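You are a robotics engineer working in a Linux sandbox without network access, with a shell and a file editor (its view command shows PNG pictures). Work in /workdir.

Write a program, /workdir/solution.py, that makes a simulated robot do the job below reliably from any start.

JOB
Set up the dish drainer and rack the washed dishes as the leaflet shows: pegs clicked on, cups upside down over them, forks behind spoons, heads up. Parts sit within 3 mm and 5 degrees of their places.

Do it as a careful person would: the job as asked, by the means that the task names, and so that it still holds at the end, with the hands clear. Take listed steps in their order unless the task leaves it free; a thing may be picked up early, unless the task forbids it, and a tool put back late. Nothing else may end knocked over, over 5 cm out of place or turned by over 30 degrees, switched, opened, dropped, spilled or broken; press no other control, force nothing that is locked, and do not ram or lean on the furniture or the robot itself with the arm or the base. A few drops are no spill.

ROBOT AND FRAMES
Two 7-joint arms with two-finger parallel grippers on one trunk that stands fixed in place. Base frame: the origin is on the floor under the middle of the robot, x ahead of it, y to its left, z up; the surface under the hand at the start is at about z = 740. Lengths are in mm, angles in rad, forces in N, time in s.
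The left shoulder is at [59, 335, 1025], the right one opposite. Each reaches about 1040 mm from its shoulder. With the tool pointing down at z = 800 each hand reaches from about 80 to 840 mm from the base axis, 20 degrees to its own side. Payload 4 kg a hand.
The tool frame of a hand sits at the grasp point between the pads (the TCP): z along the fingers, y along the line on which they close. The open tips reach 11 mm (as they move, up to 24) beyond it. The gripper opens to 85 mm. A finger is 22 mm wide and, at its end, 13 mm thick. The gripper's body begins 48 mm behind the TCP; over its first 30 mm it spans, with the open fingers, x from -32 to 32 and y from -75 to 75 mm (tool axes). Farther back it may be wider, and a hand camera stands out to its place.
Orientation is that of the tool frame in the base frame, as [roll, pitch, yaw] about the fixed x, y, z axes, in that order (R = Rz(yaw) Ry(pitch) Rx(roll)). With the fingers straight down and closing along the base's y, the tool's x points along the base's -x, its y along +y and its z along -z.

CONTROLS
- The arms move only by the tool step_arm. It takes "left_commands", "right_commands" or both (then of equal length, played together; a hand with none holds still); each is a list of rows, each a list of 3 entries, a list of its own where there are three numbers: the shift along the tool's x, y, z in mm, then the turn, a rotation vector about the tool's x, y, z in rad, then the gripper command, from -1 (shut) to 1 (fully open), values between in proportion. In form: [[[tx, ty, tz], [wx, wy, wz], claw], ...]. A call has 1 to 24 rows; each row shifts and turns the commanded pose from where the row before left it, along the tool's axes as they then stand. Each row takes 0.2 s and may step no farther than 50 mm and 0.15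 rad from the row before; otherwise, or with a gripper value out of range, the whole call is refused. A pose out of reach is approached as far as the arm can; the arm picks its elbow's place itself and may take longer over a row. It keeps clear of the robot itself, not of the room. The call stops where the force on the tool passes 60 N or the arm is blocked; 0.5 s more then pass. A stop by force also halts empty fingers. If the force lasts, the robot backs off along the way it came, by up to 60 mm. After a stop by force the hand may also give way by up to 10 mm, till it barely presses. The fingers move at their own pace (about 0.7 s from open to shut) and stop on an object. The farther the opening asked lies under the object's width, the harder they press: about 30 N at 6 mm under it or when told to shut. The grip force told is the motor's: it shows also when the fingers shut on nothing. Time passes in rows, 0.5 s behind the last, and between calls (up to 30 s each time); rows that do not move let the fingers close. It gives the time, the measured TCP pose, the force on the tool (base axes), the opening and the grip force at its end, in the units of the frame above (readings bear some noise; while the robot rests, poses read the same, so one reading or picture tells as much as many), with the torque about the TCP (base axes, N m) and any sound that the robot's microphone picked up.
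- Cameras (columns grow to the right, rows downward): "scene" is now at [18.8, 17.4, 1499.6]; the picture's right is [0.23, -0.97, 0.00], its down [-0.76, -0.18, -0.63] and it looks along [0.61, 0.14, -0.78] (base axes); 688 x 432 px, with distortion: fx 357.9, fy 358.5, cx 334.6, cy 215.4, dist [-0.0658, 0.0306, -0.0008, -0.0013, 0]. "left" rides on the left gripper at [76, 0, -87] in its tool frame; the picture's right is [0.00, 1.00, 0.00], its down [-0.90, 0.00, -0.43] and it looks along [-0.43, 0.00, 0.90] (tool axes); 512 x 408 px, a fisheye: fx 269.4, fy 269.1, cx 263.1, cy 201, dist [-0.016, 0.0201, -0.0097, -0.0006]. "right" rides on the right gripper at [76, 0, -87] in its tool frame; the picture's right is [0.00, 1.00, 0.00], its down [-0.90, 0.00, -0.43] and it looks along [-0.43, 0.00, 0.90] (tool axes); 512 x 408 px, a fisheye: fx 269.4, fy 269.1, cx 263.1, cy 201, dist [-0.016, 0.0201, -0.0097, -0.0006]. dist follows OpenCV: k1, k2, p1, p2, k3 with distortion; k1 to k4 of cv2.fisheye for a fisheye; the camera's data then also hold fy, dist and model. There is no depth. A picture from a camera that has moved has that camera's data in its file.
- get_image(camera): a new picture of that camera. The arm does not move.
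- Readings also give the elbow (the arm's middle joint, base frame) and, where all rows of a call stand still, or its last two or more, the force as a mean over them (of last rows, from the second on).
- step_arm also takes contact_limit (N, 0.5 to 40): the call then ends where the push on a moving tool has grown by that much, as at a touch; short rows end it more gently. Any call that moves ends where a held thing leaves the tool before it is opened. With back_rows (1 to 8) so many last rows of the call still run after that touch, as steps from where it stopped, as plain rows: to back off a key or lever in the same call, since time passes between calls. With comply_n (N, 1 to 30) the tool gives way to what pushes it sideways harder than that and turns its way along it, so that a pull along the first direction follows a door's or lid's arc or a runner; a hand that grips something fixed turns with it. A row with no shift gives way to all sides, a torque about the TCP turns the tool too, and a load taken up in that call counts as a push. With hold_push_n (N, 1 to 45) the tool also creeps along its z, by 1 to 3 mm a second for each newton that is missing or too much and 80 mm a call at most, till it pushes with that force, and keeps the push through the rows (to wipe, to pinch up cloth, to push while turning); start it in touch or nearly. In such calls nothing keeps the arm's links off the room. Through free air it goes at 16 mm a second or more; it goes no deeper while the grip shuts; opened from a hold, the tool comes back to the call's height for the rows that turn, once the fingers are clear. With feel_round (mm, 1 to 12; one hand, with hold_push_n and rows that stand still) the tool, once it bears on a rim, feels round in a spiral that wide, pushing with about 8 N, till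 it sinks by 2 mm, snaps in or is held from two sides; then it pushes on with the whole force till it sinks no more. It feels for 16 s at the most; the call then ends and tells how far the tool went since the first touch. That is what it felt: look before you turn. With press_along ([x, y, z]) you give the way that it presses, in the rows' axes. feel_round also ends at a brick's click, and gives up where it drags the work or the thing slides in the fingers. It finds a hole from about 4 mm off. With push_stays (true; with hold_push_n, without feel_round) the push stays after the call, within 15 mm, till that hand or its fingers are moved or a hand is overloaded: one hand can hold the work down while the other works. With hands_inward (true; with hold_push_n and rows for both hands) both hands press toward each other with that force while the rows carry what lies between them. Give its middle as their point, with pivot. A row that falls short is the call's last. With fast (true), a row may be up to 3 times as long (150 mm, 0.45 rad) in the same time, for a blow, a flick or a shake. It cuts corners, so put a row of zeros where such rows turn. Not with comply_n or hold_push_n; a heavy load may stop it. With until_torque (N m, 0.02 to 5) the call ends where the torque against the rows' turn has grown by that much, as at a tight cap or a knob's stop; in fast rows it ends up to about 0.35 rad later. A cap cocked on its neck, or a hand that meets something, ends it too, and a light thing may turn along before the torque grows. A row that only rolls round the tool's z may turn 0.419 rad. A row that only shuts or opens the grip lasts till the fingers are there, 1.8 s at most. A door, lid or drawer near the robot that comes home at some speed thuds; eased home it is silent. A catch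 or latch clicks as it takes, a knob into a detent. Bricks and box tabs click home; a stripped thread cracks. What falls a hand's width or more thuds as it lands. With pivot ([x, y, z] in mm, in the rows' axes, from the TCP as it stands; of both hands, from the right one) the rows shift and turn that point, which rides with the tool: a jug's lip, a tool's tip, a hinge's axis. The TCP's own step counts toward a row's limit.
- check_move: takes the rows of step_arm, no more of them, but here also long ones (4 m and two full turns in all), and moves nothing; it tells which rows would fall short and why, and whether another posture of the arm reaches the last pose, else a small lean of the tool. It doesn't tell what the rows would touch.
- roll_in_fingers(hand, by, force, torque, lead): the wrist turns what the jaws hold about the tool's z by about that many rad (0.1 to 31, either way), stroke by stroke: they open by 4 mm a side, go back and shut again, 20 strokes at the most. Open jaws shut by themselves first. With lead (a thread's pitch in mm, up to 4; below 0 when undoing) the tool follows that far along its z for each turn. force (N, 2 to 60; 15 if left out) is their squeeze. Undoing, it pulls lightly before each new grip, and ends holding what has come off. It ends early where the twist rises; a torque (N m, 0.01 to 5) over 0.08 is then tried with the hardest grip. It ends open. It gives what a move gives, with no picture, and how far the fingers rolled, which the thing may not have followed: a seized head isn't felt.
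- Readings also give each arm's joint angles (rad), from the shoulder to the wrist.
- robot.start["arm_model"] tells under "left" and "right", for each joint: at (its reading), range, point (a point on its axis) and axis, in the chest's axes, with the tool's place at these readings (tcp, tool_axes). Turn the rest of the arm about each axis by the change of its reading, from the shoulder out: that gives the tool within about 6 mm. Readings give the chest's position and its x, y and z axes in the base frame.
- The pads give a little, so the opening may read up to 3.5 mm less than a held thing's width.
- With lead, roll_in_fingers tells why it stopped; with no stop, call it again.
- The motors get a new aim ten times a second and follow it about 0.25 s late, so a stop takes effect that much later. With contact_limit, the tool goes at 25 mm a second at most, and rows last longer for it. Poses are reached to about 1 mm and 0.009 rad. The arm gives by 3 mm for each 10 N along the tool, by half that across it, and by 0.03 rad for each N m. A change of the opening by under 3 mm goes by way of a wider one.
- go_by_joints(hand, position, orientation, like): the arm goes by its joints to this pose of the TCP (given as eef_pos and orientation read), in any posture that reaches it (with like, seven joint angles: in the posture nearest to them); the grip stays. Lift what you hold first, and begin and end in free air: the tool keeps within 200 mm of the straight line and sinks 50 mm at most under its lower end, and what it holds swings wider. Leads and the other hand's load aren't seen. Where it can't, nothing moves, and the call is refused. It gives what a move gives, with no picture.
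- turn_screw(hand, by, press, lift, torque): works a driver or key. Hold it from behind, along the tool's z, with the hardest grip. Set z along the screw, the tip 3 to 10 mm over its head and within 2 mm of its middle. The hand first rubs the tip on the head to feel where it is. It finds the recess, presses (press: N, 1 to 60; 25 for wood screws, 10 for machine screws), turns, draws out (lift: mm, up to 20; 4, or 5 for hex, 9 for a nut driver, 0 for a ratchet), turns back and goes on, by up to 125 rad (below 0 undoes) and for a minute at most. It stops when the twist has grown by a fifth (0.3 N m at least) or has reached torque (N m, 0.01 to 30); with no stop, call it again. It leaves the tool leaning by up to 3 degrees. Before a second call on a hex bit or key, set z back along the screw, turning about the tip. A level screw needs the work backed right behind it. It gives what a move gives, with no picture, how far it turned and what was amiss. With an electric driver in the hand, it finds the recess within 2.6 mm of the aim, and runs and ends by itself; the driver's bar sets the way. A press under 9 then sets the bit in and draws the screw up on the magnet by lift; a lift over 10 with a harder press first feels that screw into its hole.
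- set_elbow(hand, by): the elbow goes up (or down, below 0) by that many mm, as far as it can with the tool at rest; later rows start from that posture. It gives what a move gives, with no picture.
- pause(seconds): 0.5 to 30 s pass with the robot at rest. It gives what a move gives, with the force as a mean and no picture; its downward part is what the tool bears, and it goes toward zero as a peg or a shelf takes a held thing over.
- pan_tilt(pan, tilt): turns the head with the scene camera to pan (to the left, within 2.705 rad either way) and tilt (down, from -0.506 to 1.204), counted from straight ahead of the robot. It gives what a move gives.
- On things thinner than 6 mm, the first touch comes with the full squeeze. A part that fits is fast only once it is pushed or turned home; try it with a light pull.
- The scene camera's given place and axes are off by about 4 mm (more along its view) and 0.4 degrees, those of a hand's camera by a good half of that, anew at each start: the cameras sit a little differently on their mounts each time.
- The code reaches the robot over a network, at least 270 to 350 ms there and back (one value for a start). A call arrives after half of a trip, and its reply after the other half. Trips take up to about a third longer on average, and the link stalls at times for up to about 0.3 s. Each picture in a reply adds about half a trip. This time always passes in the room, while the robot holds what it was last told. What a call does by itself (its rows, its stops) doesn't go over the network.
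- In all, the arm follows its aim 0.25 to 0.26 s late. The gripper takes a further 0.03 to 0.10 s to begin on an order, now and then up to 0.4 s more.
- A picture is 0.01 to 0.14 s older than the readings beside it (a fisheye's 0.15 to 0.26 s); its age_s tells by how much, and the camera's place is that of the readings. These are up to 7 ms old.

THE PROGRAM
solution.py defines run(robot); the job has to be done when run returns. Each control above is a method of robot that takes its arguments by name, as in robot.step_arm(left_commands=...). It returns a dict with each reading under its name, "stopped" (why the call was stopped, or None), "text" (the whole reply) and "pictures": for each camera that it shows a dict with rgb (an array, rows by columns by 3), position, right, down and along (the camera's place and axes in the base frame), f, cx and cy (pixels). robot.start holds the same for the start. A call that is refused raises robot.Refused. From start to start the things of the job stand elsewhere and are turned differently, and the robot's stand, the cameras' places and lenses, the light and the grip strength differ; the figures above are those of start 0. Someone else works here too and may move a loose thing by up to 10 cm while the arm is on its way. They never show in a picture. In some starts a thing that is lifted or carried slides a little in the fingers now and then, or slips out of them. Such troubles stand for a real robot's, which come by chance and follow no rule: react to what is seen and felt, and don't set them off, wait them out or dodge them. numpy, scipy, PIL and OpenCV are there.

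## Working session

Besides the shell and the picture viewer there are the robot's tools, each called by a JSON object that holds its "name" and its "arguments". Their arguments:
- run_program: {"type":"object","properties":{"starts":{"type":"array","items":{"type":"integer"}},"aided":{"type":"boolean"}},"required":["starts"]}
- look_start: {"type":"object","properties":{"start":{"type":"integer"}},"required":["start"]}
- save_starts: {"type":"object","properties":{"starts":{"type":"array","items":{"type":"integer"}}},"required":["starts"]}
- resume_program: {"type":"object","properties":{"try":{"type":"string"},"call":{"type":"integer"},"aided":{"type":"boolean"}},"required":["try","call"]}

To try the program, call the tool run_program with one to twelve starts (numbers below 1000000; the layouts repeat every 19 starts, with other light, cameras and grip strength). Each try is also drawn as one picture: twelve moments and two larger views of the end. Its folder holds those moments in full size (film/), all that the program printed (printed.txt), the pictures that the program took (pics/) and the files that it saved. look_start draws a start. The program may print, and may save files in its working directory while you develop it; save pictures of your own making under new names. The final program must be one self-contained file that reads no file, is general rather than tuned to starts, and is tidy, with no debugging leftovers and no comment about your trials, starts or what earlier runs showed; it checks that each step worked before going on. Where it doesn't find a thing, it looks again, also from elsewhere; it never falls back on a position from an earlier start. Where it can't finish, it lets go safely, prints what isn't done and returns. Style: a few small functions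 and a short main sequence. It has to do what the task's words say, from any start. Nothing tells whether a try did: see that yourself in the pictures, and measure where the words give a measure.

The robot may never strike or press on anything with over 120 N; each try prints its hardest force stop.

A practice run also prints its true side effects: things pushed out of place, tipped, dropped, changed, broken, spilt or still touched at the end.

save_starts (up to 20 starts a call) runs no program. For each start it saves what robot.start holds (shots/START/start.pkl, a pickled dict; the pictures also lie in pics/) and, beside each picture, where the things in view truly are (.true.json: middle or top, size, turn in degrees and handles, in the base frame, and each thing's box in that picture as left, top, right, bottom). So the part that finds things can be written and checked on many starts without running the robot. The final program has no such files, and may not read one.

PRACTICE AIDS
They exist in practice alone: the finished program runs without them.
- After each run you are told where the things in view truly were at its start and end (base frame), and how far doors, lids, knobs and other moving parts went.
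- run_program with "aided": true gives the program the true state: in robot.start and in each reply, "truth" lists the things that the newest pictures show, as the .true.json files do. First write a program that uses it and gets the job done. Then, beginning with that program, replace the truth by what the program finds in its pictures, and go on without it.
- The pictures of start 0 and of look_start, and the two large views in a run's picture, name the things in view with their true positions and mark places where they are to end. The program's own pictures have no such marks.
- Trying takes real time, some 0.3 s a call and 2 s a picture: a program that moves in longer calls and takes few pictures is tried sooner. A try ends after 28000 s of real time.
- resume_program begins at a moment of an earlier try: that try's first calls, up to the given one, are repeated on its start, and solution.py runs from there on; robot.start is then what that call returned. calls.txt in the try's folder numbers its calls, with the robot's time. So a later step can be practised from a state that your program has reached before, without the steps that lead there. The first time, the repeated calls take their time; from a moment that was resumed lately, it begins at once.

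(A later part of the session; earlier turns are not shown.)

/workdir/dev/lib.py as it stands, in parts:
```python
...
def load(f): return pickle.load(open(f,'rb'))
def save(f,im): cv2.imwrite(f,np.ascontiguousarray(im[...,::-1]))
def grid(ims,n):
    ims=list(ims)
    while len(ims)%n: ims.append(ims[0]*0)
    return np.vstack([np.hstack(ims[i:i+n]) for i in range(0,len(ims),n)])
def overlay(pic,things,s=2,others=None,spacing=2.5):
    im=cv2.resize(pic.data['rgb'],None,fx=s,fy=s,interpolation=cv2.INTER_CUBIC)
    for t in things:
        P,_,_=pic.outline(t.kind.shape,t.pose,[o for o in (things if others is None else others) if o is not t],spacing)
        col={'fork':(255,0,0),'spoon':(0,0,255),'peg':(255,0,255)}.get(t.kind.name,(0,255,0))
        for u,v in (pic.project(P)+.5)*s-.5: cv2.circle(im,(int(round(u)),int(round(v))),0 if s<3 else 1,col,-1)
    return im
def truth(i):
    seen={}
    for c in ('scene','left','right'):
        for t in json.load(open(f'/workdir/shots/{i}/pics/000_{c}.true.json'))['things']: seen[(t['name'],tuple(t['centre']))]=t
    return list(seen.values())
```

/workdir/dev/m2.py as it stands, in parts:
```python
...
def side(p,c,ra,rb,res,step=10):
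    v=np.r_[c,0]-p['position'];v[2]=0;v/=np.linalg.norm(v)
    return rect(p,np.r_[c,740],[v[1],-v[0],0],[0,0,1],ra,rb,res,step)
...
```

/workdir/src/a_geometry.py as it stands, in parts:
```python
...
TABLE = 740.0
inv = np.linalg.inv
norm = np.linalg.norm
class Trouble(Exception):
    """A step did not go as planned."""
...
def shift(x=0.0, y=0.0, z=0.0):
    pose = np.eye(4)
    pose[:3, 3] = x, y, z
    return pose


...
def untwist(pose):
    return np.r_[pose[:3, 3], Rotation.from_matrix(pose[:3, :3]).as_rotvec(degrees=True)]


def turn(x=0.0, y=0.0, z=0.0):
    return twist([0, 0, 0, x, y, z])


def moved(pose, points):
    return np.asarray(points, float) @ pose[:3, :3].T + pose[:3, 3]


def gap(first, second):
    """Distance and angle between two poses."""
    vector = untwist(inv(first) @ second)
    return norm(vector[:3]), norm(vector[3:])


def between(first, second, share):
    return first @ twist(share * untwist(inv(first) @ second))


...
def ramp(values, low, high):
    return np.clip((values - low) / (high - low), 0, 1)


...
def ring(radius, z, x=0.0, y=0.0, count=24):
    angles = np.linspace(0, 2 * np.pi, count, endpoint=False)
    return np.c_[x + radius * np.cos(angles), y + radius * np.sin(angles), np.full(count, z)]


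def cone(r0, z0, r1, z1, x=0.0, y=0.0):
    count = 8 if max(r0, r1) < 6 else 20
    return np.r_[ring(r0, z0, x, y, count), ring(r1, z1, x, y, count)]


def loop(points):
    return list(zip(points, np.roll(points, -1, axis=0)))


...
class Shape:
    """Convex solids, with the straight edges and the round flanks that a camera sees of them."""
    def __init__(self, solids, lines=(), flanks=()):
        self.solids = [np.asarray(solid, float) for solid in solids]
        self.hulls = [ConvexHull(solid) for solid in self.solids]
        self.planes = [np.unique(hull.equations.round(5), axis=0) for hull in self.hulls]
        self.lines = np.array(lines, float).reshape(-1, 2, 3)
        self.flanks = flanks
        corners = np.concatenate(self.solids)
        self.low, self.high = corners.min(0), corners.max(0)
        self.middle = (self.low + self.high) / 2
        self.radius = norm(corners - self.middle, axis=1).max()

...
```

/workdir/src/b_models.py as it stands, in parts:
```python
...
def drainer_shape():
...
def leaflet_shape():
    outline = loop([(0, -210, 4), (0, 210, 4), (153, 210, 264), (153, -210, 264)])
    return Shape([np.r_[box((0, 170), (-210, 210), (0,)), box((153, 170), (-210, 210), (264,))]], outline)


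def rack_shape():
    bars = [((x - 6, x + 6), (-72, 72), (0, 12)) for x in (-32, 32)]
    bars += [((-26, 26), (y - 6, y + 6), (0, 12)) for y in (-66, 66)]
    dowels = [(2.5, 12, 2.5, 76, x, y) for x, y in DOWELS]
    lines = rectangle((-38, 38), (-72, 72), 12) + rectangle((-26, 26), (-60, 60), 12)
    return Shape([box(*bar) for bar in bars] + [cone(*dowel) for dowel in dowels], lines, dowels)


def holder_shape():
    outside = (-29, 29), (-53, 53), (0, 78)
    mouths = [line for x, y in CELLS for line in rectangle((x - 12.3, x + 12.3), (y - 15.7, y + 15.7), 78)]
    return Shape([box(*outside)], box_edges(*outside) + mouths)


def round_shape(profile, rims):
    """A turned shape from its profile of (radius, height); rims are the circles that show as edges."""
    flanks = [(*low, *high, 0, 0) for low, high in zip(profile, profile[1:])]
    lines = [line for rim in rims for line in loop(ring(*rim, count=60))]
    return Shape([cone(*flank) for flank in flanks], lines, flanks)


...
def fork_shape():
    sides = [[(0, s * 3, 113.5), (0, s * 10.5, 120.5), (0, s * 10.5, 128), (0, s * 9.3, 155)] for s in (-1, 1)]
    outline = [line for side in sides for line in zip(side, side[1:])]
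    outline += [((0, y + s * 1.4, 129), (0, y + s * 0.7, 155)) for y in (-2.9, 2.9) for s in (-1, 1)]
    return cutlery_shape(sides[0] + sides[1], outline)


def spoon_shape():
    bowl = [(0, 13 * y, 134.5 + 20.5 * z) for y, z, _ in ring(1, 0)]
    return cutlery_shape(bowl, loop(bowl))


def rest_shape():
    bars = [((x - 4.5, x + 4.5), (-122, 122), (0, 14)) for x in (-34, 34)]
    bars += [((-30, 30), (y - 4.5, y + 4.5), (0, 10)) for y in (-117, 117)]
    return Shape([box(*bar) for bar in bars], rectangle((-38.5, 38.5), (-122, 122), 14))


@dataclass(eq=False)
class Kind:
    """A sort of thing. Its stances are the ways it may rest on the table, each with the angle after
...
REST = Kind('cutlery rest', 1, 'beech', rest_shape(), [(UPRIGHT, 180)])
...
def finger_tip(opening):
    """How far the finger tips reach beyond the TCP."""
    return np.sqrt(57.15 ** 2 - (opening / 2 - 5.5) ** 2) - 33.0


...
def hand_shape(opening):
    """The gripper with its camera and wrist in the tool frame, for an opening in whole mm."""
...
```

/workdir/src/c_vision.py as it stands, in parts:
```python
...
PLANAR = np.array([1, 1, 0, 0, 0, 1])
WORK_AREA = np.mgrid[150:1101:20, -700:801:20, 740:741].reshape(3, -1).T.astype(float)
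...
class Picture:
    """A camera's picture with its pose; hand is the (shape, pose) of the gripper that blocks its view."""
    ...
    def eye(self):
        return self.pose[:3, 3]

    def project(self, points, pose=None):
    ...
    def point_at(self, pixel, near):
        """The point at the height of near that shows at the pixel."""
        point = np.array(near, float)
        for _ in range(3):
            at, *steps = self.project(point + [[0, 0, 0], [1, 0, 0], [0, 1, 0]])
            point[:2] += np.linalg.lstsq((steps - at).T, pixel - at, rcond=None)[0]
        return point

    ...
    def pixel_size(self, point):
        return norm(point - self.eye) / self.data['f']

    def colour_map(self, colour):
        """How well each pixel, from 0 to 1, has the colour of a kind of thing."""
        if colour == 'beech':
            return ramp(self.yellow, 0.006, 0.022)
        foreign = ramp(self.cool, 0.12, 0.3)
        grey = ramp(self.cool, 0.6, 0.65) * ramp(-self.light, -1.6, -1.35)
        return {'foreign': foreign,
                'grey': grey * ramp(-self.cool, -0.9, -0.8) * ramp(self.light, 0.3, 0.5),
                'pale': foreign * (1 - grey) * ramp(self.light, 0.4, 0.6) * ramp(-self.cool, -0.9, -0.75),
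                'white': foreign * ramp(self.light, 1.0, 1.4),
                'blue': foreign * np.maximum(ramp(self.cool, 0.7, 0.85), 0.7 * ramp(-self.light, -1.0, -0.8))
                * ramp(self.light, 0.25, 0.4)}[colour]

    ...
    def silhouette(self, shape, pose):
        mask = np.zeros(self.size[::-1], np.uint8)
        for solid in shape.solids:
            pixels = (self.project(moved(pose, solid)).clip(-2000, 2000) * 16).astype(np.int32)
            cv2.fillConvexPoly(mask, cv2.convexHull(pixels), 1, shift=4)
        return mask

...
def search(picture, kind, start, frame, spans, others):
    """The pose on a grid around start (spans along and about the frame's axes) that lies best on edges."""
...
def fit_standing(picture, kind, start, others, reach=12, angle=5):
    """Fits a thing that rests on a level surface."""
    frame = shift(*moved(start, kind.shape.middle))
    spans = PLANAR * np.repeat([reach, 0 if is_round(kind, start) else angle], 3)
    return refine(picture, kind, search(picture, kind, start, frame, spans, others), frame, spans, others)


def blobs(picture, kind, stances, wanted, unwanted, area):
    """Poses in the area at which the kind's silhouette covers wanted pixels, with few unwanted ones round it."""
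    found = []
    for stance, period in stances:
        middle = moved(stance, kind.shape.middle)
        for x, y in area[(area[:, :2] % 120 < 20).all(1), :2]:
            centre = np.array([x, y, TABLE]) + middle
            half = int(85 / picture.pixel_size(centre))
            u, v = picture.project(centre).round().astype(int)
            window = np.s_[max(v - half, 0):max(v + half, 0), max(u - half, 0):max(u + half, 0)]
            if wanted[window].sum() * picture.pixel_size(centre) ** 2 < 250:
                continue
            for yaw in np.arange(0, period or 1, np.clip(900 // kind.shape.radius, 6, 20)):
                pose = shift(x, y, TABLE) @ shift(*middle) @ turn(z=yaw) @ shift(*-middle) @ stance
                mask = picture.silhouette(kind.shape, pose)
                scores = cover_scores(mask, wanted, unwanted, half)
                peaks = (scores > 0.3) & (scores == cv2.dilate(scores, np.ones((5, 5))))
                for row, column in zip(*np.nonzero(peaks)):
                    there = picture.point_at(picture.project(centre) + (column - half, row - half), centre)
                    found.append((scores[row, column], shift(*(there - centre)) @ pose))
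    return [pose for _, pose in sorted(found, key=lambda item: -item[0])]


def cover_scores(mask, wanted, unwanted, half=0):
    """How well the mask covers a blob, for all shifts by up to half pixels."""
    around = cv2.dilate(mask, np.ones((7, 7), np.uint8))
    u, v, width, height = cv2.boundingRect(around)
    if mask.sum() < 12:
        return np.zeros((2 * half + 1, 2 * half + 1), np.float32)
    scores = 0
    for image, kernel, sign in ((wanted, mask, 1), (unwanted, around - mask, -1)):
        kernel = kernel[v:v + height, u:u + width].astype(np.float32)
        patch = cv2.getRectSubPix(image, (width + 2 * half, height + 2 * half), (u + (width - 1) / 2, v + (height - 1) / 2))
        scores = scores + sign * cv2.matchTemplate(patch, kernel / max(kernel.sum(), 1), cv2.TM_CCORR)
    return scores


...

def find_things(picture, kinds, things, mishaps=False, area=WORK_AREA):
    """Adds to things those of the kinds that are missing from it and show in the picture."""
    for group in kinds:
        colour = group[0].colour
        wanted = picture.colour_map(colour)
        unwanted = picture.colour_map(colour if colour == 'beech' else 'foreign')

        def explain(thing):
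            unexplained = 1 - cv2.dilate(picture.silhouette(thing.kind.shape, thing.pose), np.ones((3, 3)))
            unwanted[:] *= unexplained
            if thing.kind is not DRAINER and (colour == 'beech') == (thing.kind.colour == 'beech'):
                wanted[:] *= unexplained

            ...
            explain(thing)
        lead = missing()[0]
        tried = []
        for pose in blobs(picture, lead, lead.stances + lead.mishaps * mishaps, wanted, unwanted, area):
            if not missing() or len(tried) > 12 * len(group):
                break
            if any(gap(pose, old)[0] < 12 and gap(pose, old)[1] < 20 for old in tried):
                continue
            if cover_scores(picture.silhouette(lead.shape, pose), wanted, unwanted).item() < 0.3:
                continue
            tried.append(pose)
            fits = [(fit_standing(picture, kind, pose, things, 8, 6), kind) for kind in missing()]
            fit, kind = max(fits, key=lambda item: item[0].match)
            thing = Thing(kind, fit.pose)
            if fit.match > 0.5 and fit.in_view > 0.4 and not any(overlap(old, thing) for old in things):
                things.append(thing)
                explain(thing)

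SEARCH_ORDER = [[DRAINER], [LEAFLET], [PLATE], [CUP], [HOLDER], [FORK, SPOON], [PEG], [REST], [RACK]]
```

View /workdir/out/a.png

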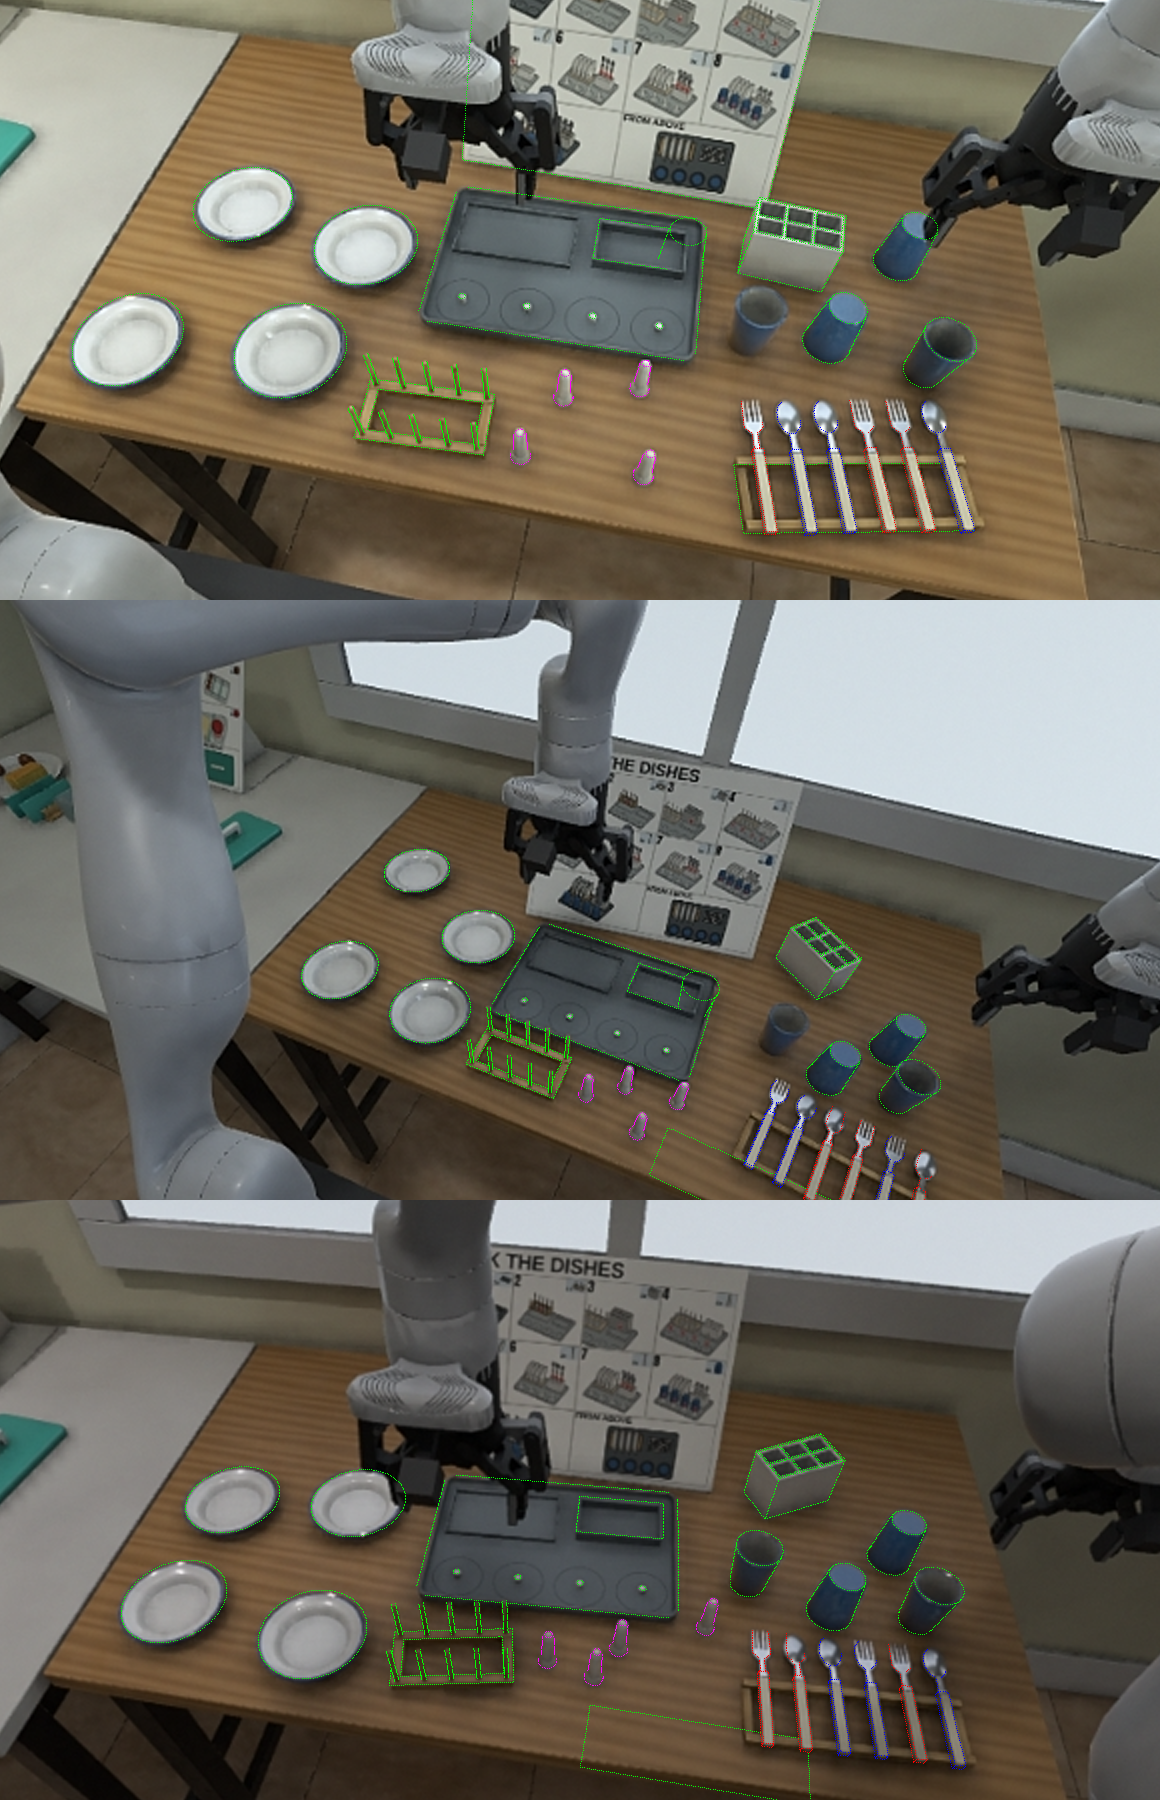

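```bash
cd /workdir
python3 - <<'E'
import re
s=open('src/b_models.py').read()
a=s.index('def rest_shape'); b=s.index('@dataclass(eq=False)\nclass Thing')
s=s[:a]+'''def plate_shape():
    inner, outer = ring(49, 12, count=16), ring(66, 21.5, count=16)
    brim = [np.r_[band, band + (0, 0, 2.5)] for band in np.stack([inner, outer, np.roll(inner, 1, 0), np.roll(outer, 1, 0)], 1)]
    return Shape([cone(40, 0, 49, 14)] + brim, loop(ring(65, 22.5, count=60)))


@dataclass(eq=False)
class Kind:
    """A sort of thing. Stances are the ways it stands ready, mishaps the ways it may lie after a fall;
    each is a pose over the table with the range of headings to look for."""
    name: str
    count: int
    colour: str
    shape: Shape
    stances: list
    mishaps: list = field(default_factory=list)


UPRIGHT = np.eye(4)
ROUND, HALF_TURN, FULL_TURN = (0, 1), (-90, 90), (-180, 180)
FLAT = shift(-77.5, 0, 4) @ turn(y=90)
ON_REST = shift(z=14) @ FLAT
DRAINER = Kind('drainer', 1, 'grey', drainer_shape(), [(UPRIGHT, (-48, 49))])
LEAFLET = Kind('leaflet', 1, 'pale', leaflet_shape(), [])
PLATE = Kind('plate', 4, 'white', plate_shape(), [(UPRIGHT, ROUND)])
CUP = Kind('cup', 4, 'blue', round_shape([(22, 0), (28.6, 72)], [(21.5, 0), (28.8, 71.5)]),
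           [(UPRIGHT, ROUND), (shift(z=72) @ turn(x=180), ROUND)], [(shift(-36, 0, 22) @ turn(y=84.8), FULL_TURN)])
HOLDER = Kind('cutlery holder', 1, 'pale', holder_shape(), [(UPRIGHT, HALF_TURN)])
FORK = Kind('fork', 3, 'pale', fork_shape(), [(ON_REST, (-45, 46))], [(FLAT, FULL_TURN)])
SPOON = Kind('spoon', 3, 'pale', spoon_shape(), FORK.stances, FORK.mishaps)
PEG = Kind('peg', 4, 'pale', round_shape([(11, 0), (11, 7), (8, 12), (6.3, 52), (4.5, 55)], [(11, 0), (4.5, 55)]),
           [(UPRIGHT, ROUND)], [(shift(-27, 0, 11.5) @ turn(y=96), FULL_TURN)])
RACK = Kind('plate rack', 1, 'beech', rack_shape(), [(UPRIGHT, HALF_TURN)])


'''+s[b:]
open('src/b_models.py','w').write(s)
s=open('src/a_geometry.py').read()
s=s.replace('''        corners = np.concatenate(self.solids)
        self.low, self.high = corners.min(0), corners.max(0)
        self.middle = (self.low + self.high) / 2
        self.radius = norm(corners - self.middle, axis=1).max()''','''        self.corners = np.concatenate(self.solids)
        self.low, self.high = self.corners.min(0), self.corners.max(0)
        self.middle = (self.low + self.high) / 2
        self.radius = norm(self.corners - self.middle, axis=1).max()''')
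open('src/a_geometry.py','w').write(s)
s=open('src/c_vision.py').read()
s=s.replace('''        for solid in shape.solids:
            pixels = (self.project(moved(pose, solid)).clip(-2000, 2000) * 16).astype(np.int32)
            cv2.fillConvexPoly(mask, cv2.convexHull(pixels), 1, shift=4)''','''        pixels = (self.project(moved(pose, shape.corners)).clip(-2000, 2000) * 16).astype(np.int32)
        for solid in np.split(pixels, np.cumsum([len(solid) for solid in shape.solids])[:-1]):
            cv2.fillConvexPoly(mask, cv2.convexHull(solid), 1, shift=4)''')
s=s.replace('''                'blue': foreign * np.maximum(ramp(self.cool, 0.7, 0.85), 0.7 * ramp(-self.light, -1.0, -0.8))
                * ramp(self.light, 0.25, 0.4)}[colour]''','''                'blue': np.maximum(ramp(self.cool, 0.75, 0.9), 0.8 * foreign * ramp(-self.light, -1.0, -0.8))
                * ramp(self.light, 0.25, 0.4)}[colour]''')
a=s.index('def blobs'); b=s.index('def cover_scores')
s=s[:a]+'''def blobs(picture, kind, stances, wanted, unwanted):
    """Poses at which the kind's silhouette covers wanted pixels, with few unwanted ones round it."""
    found = []
    for (stance, headings), (x, y) in itertools.product(stances, WORK_AREA[(WORK_AREA[:, :2] % 120 < 20).all(1), :2]):
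        middle = moved(stance, kind.shape.middle)
        centre = np.array([x, y, TABLE]) + middle
        half = int(min(80 / picture.pixel_size(centre), 150))
        u, v = picture.project(centre).round().astype(int)
        window = wanted[max(v - half, 0):max(v + half, 0), max(u - half, 0):max(u + half, 0)]
        if window.sum() * picture.pixel_size(centre) ** 2 < 0.3 * kind.shape.radius ** 2:
            continue
        for yaw in np.arange(*headings, np.clip(900 // kind.shape.radius, 6, 20)):
            pose = shift(*centre) @ turn(z=yaw) @ shift(*-middle) @ stance
            scores = cover_scores(picture.silhouette(kind.shape, pose), wanted, unwanted, half)
            peaks = (scores > 0.3) & (scores == cv2.dilate(scores, np.ones((5, 5))))
            found += [(scores[row, column], pose, centre, (column - half, row - half))
                      for row, column in zip(*np.nonzero(peaks))]
    for _, pose, centre, offset in sorted(found, key=lambda item: -item[0]):
        yield shift(*(picture.point_at(picture.project(centre) + offset, centre) - centre)) @ pose


'''+s[b:]
s=s.replace("mishaps=False, area=WORK_AREA","mishaps=False").replace("wanted, unwanted, area)","wanted, unwanted)")
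s=s.replace('''            if thing.kind is not DRAINER and (colour == 'beech') == (thing.kind.colour == 'beech'):
                wanted[:] *= unexplained''','''            if thing.kind is not DRAINER:
                wanted[:] *= unexplained
            elif colour == 'blue':
                wanted[:] *= np.maximum(unexplained, picture.cool > 0.8)''')
s=s.replace("SEARCH_ORDER = [[DRAINER], [LEAFLET], [PLATE], [CUP], [HOLDER], [FORK, SPOON], [PEG], [REST], [RACK]]","""def find_leaflet(picture, drainer):
    \"\"\"The leaflet stands behind the drainer.\"\"\"
    start = shift(*drainer.pose[:3, 3]) @ shift(210, 40)
    start = search(picture, LEAFLET, start, start, PLANAR * np.repeat([95, 18], 3), [])
    return fit_standing(picture, LEAFLET, start, [], 12, 3)


SEARCH_ORDER = [[PLATE], [CUP], [HOLDER], [FORK, SPOON], [PEG], [RACK]]""")
open('src/c_vision.py','w').write(s)
E
cat > src/d_arm.py <<'E'
# ---------------------------------------------------------------- the arms

UPPER_ARM, FOREARM, HAND = 420.8, 314.4, 309.5
JOINT_LOW = np.array([-3.05, -2.19, -3.05, 0.04, -3.05, -2.04, -3.05])
JOINT_HIGH = np.array([3.05, 2.19, 3.05, 2.53, 3.05, 2.04, 3.05])
DOWN = turn(x=180)
CAMERA = shift(75.6, 0, -86.7) @ turn(y=-25.5) @ turn(z=90)


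def hand_pose(point, azimuth, lean):
    """Fingers down at the point, leaning towards the azimuth, with the camera on that side."""
    return shift(*point) @ turn(z=azimuth) @ turn(y=-lean) @ DOWN


def spin(axis, angles):
    """Rotation matrices about the y (1) or z (2) axis."""
    i, j = (axis + 1) % 3, (axis + 2) % 3
    matrices = np.zeros(np.shape(angles) + (3, 3))
    matrices[..., axis, axis] = 1
    matrices[..., i, i] = matrices[..., j, j] = np.cos(angles)
    matrices[..., j, i], matrices[..., i, j] = np.sin(angles), -np.sin(angles)
    return matrices


class Arm:
    def __init__(self, robot, side):
        self.robot, self.side = robot, side
        self.outward = 1 if side == 'left' else -1
        self.signs = np.array([-1, 1, 1, 1, 1, 1, 1] if side == 'left' else [1, 1, -1, 1, -1, 1, -1])
        self.shoulder = np.array(robot.start['chest position']) + (60, 330 * self.outward, 0)
        self.camera, self.bias = CAMERA, np.zeros(3)
        self.claw, self.load, self.held = 1.0, None, None
        self.read(robot.start)

    def read(self, reply):
        self.pose = shift(*(reply[f'{self.side}_eef_pos'] + self.bias))
        self.pose[:3, :3] = Rotation.from_euler('xyz', reply[f'{self.side}_orientation']).as_matrix()
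        self.joints = np.array(reply[f'{self.side}_joint angles'])
        self.opening = reply[f'{self.side}_opening']
        self.force = np.array(reply[f'{self.side}_wrist_force'])
        return reply

    @property
    def shape(self):
        return hand_shape(int(np.clip(round(self.opening), 0, 85)))

    def tool_pose(self, joints):
        a = joints * self.signs
        upper = spin(2, a[0]) @ spin(1, a[1]) @ spin(2, a[2])
        fore = upper @ spin(1, a[3])
        pose = np.eye(4)
        pose[:3, :3] = fore @ spin(2, a[4]) @ spin(1, a[5]) @ spin(2, a[6] + np.pi)
        pose[:3, 3] = self.shoulder + UPPER_ARM * upper[:, 2] + FOREARM * fore[:, 2] + HAND * pose[:3, 2]
        return pose

    def postures(self, pose):
        """Joint angles for the pose, for several places of the elbow and both of the wrist, and their strain."""
        swivel = np.radians(np.arange(-75, 76, 15))
        wrist = pose[:3, 3] - HAND * pose[:3, 2] - self.shoulder
        reach = norm(wrist)
        along = wrist / reach
        up = np.array([0, 0, 1]) - along[2] * along
        aside = (np.outer(np.cos(swivel), up) + np.outer(np.sin(swivel), np.cross(along, up))) / norm(up)
        cosine = np.clip((UPPER_ARM ** 2 + reach ** 2 - FOREARM ** 2) / (2 * UPPER_ARM * reach), -1, 1)
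        elbow = cosine * along + np.sqrt(1 - cosine ** 2) * aside
        a = np.zeros((len(swivel), 7))
        a[:, 0], a[:, 1] = np.arctan2(elbow[:, 1], elbow[:, 0]), np.arccos(elbow[:, 2].clip(-1, 1))
        axes = spin(2, a[:, 0]) @ spin(1, a[:, 1])
        fore = np.einsum('nji,nj->ni', axes, wrist - UPPER_ARM * elbow)
        a[:, 2], a[:, 3] = np.arctan2(fore[:, 1], fore[:, 0]), np.arctan2(norm(fore[:, :2], axis=1), fore[:, 2])
        rest = (axes @ spin(2, a[:, 2]) @ spin(1, a[:, 3])).transpose(0, 2, 1) @ pose[:3, :3]
        a[:, 4], a[:, 5] = np.arctan2(rest[:, 1, 2], rest[:, 0, 2]), np.arccos(rest[:, 2, 2].clip(-1, 1))
        a[:, 6] = np.arctan2(-rest[:, 2, 1], rest[:, 2, 0])
        flipped = a * (1, 1, 1, 1, 1, -1, 1) - np.pi * np.sign(a) * (0, 0, 0, 0, 1, 0, 1)
        joints = np.r_[a, flipped] * self.signs
        margin = np.minimum(joints - JOINT_LOW, JOINT_HIGH - joints)
        strain = (np.tile(swivel, 2) ** 2 + 3 * (ramp(-margin / (.6, .4, .6, .45, .8, .5, .9), -1, 0) ** 2).sum(1)
                  + 4 * ramp(-joints[:, 3], -0.9, -0.2) ** 2 + 2 * ramp(-np.abs(joints[:, 5]), -0.45, 0) ** 2)
        return joints, np.where((margin > (.1, .1, .1, .06, .2, .1, .2)).all(1) & (joints[:, 3] > 0.25), strain, np.inf)

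    def posture(self, poses, near=None, weight=0.1):
        """The easiest joint angles at the first pose from which the others are reached too, and their strain."""
        options = [self.postures(pose) for pose in poses]
        joints = options[0][0]
        strain = np.max([strain + 100 * (np.abs(other - joints).max(1) > 2) for other, strain in options], axis=0)
        strain = strain + weight * np.abs(joints - (self.joints if near is None else near)).sum(1)
        return joints[strain.argmin()], strain.min() if strain.min() < 100 else np.inf

    def step(self, rows, **options):
        return self.read(self.robot.step_arm(**{f'{self.side}_commands': rows}, **options))

    def wait(self, count=1, **options):
        return self.step([[[0, 0, 0], [0, 0, 0], self.claw]] * count, **options)

    def glide(self, target, stride=30.0, touch=None):
        """Goes straight to the target; tells whether it was stopped on the way."""
        while True:
            total = untwist(inv(self.pose) @ target)
            count = int(max(norm(total[:3]) / stride, norm(total[3:]) / 6)) + 1
            rows = [[(turn(*-total[3:] * i / count)[:3, :3] @ total[:3] / count).tolist(),
                     np.radians(total[3:] / count).tolist(), self.claw] for i in range(count)]
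            rows.append([[0, 0, 0], [0, 0, 0], self.claw])
            stopped = self.step(rows[:24], **({'contact_limit': touch} if touch else {}))['stopped']
            if stopped or len(rows) <= 25:
                return bool(stopped)

    def go(self, target, stride=30.0, within=2.5, touch=None):
        """Goes straight to the target through free air."""
        for attempt in range(3):
            if self.glide(between(self.pose, target, 0.7) if attempt else target, stride, touch):
                raise Trouble(f'the {self.side} hand was stopped on its way')
            distance, angle = gap(self.pose, target)
            if distance < within and angle < 1:
                return
        if distance > 4 or angle > 2:
            raise Trouble(f'the {self.side} hand fell short')

    def swing(self, pose, joints):
        try:
            reply = self.robot.go_by_joints(hand=self.side, position=(pose[:3, 3] - self.bias).tolist(), like=joints.tolist(),
                                            orientation=Rotation.from_matrix(pose[:3, :3]).as_euler('xyz').tolist())
        except self.robot.Refused as refusal:
            raise Trouble(f'the {self.side} arm has no way there: {refusal}')
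        if self.read(reply)['stopped']:
            raise Trouble(f'the {self.side} arm was stopped: {reply["stopped"]}')

    def jaws(self, opening):
        self.claw = float(np.clip(opening / 42.5 - 1, -1, 1))
        self.wait()

    def look(self):
        data = self.robot.get_image(camera=self.side)['pictures'][self.side]
        return Picture(data, self.pose @ self.camera, (self.shape, self.pose))


E
cat > src/e_plan.py <<'E'
# ---------------------------------------------------------------- planning

def clearance(bodies, things, limit=40.0):
    """The least distance of the bodies, each a (shape, pose), from the table and the things."""
    points = np.concatenate([moved(pose, shape.skin) for shape, pose in bodies])
    least = min(limit, points[:, 2].min() - TABLE)
    for thing in things:
        near = ((points - thing.middle) ** 2).sum(1) < (thing.kind.shape.radius + max(least, 0)) ** 2
        if near.any():
            least = min(least, thing.kind.shape.distance(moved(inv(thing.pose), points[near]), max(least, 0.1)))
    return least


def bodies_at(arm, pose):
    return [(arm.shape, pose)] + ([(arm.load.kind.shape, pose @ arm.held)] if arm.load else [])


def raised(arm, pose, height):
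    """The pose higher up, and nearer to the shoulder as far as the arm's reach asks for that."""
    wrist = moved(pose, (0, 0, -HAND)) + (0, 0, height) - arm.shoulder
    spread = norm(wrist[:2])
    inward = np.clip(spread - np.sqrt(max(690 ** 2 - wrist[2] ** 2, 0)), 0, 0.7 * height)
    return shift(*-wrist[:2] / spread * inward, height) @ pose


def route(arm, target, joints, things):
    """Free poses over the hand and over the target, between which the arm can swing by its joints."""
    def lift(pose, near, height):
        top = raised(arm, pose, height)
        top_joints, strain = arm.posture([top], near, 3)
        room = [clearance(bodies_at(arm, between(pose, top, share)), things) for share in (0, 0.1, 0.3, 0.6, 1)]
        free = strain < np.inf and room[-1] > 28 and min(room) > min(room[0], 8) - 2
        return (top, top_joints) if free else None

    heights = range(0, 241, 40)
    rises = [lift(arm.pose, arm.joints, height) for height in heights]
    falls = [lift(target, joints, height) for height in heights]
    for i, j in sorted(itertools.product(range(len(heights)), repeat=2), key=sum):
        if rises[i] and falls[j]:
            first, last = rises[i][1] if i else arm.joints, falls[j][1]
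            count = int(np.abs(last - first).max() / 0.12) + 3
            if all(clearance(bodies_at(arm, arm.tool_pose(q)), things, 50) > 22 + 25 * np.sin(np.pi * k / (count - 1))
                   for k, q in enumerate(np.linspace(first, last, count))):
                return rises[i][0], *falls[j]
    raise Trouble(f'no free way for the {arm.side} arm')


def travel(arm, target, things, joints=None):
    """Takes the hand, with what it holds, over the things to the target."""
    things = [thing for thing in things if thing is not arm.load]
    if joints is None:
        joints, strain = arm.posture([target])
        if strain == np.inf:
            raise Trouble(f'out of the {arm.side} arm\'s reach')
    distance, angle = gap(arm.pose, target)
    if distance < 120 and angle < 25 and np.abs(joints - arm.joints).max() < 0.7:
        room = [clearance(bodies_at(arm, between(arm.pose, target, share)), things) for share in np.linspace(0, 1, 7)]
        if min(room) > min(room[0], room[-1], 15) - 1:
            return arm.go(target)
    rise, fall, fall_joints = route(arm, target, joints, things)
    if gap(arm.pose, rise)[0] > 1:
        arm.go(rise, within=6)
    arm.swing(fall, fall_joints)
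    if gap(fall, target)[0] > 1:
        arm.go(target)


@dataclass(eq=False)
class Grasp:
    """The tool's pose on a thing, the thing's width there, and the openings before and after holding it."""
    pose: np.ndarray
    width: float
    opening: float
    release: float
    cost: float = 0.0


def pinch(frame, inset, width, opening, release, cost=0.0):
    """A grasp with the finger tips inset mm beyond the origin of the frame."""
    return Grasp(frame @ shift(z=inset - finger_tip(width)), width, opening, release, cost)


def grasps_of(kind):
    if kind is RACK:
        return [pinch(hand_pose((-32, 0, 62), 0, lean), 12, 69, 82, 78, lean / 60) for lean in (10, 20, 30, 40)]
    if kind is HOLDER:
        return [pinch(hand_pose((0, -lean / 3, 62), 90, lean), 14, 58, 80, 68, abs(lean) / 40)
                for lean in (-30, -15, 0, 15, 30, 45, 55)]
    if kind is PEG:
        return [pinch(hand_pose((0, 0, 36), 0, lean), 13, 14.5, 32, 26, abs(lean) / 20) for lean in (0, 15, 30)]
    if kind is PLATE:
        return [pinch(hand_pose((-57, 0, 18), 0, 52) @ turn(z=side), 8, 4, 16, 12) for side in (90, -90)]
    if kind is CUP:
        return [pinch(turn(x=180) @ hand_pose((0, 0, -20), 0, lean), 13, 49, 74, 62, abs(lean - 20) / 30)
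                for lean in (0, 15, 30, 45)]
    return [pinch(hand_pose((-2, 0, 91), 0, lean), 0, 11.4, 28, 18, abs(lean - 70) / 10) for lean in (65, 70, 75)]


def symmetries(kind):
    return [turn(z=angle) for angle in range(0, 360, 15 if kind in (PLATE, CUP, PEG) else 180)]


@dataclass
class Hold:
    """A way to have the hand at a thing: its pose, the joints there and the cost."""
    pose: np.ndarray
    joints: np.ndarray
    cost: float


def best_hold(arm, poses, opening, things, lift, least=2.0):
    """The easiest of the tool poses that is in reach and clear, also backed off and raised by lift."""
    options = []
    for pose in poses:
        if norm(moved(pose, (0, 0, -HAND)) - arm.shoulder) < UPPER_ARM + FOREARM:
            path = [pose, pose @ shift(z=-BACK_OFF), shift(z=lift) @ pose]
            options.append((Hold(pose, *arm.posture(path)), path))
    best = Hold(None, None, np.inf)
    for hold, path in sorted(options, key=lambda option: option[0].cost):
        if hold.cost >= best.cost:
            break
        room = 20.0
        for pose in [path[0]] + [between(path[0], end, share) for end in path[1:] for share in (0.3, 0.6, 1)]:
            room = min(room, clearance([(hand_shape(opening), pose)], things, room))
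            if room < least:
                break
        else:
            hold.cost += 16 / (room + 2) - 16 / 22
            best = min(best, hold, key=lambda option: option.cost)
    return best


BACK_OFF = 45.0


E
cat > dev/e2.py <<'E'
def run(robot):
    import pickle,time
    arms=[Arm(robot,s) for s in ('left','right')]
    for a in arms:
        p=hand_pose((200,560*a.outward,1080),45*a.outward,0); q,s=a.posture([p])
        a.swing(p,q); print(a.side,a.joints,q.round(2),s,gap(a.pose,p),gap(a.tool_pose(a.joints),a.pose))
    d=robot.get_image(camera='scene')['pictures']['scene']
    pickle.dump(d,open('scene0.pkl','wb'))
    th=[]; find_things(Picture(d),[[DRAINER]],th)
    v=th[0].middle+[0,40,0]-d['position']
    r=robot.pan_tilt(pan=float(np.arctan2(v[1],v[0])),tilt=float(np.arctan2(-v[2],norm(v[:2]))))
    print(r['time_s'],r['pictures'].keys())
    d=robot.get_image(camera='scene')['pictures']['scene']
    pickle.dump(d,open('scene1.pkl','wb'))
E
cat src/[a-y]_*.py dev/e2.py > solution.py
```

```text
(no output)
```

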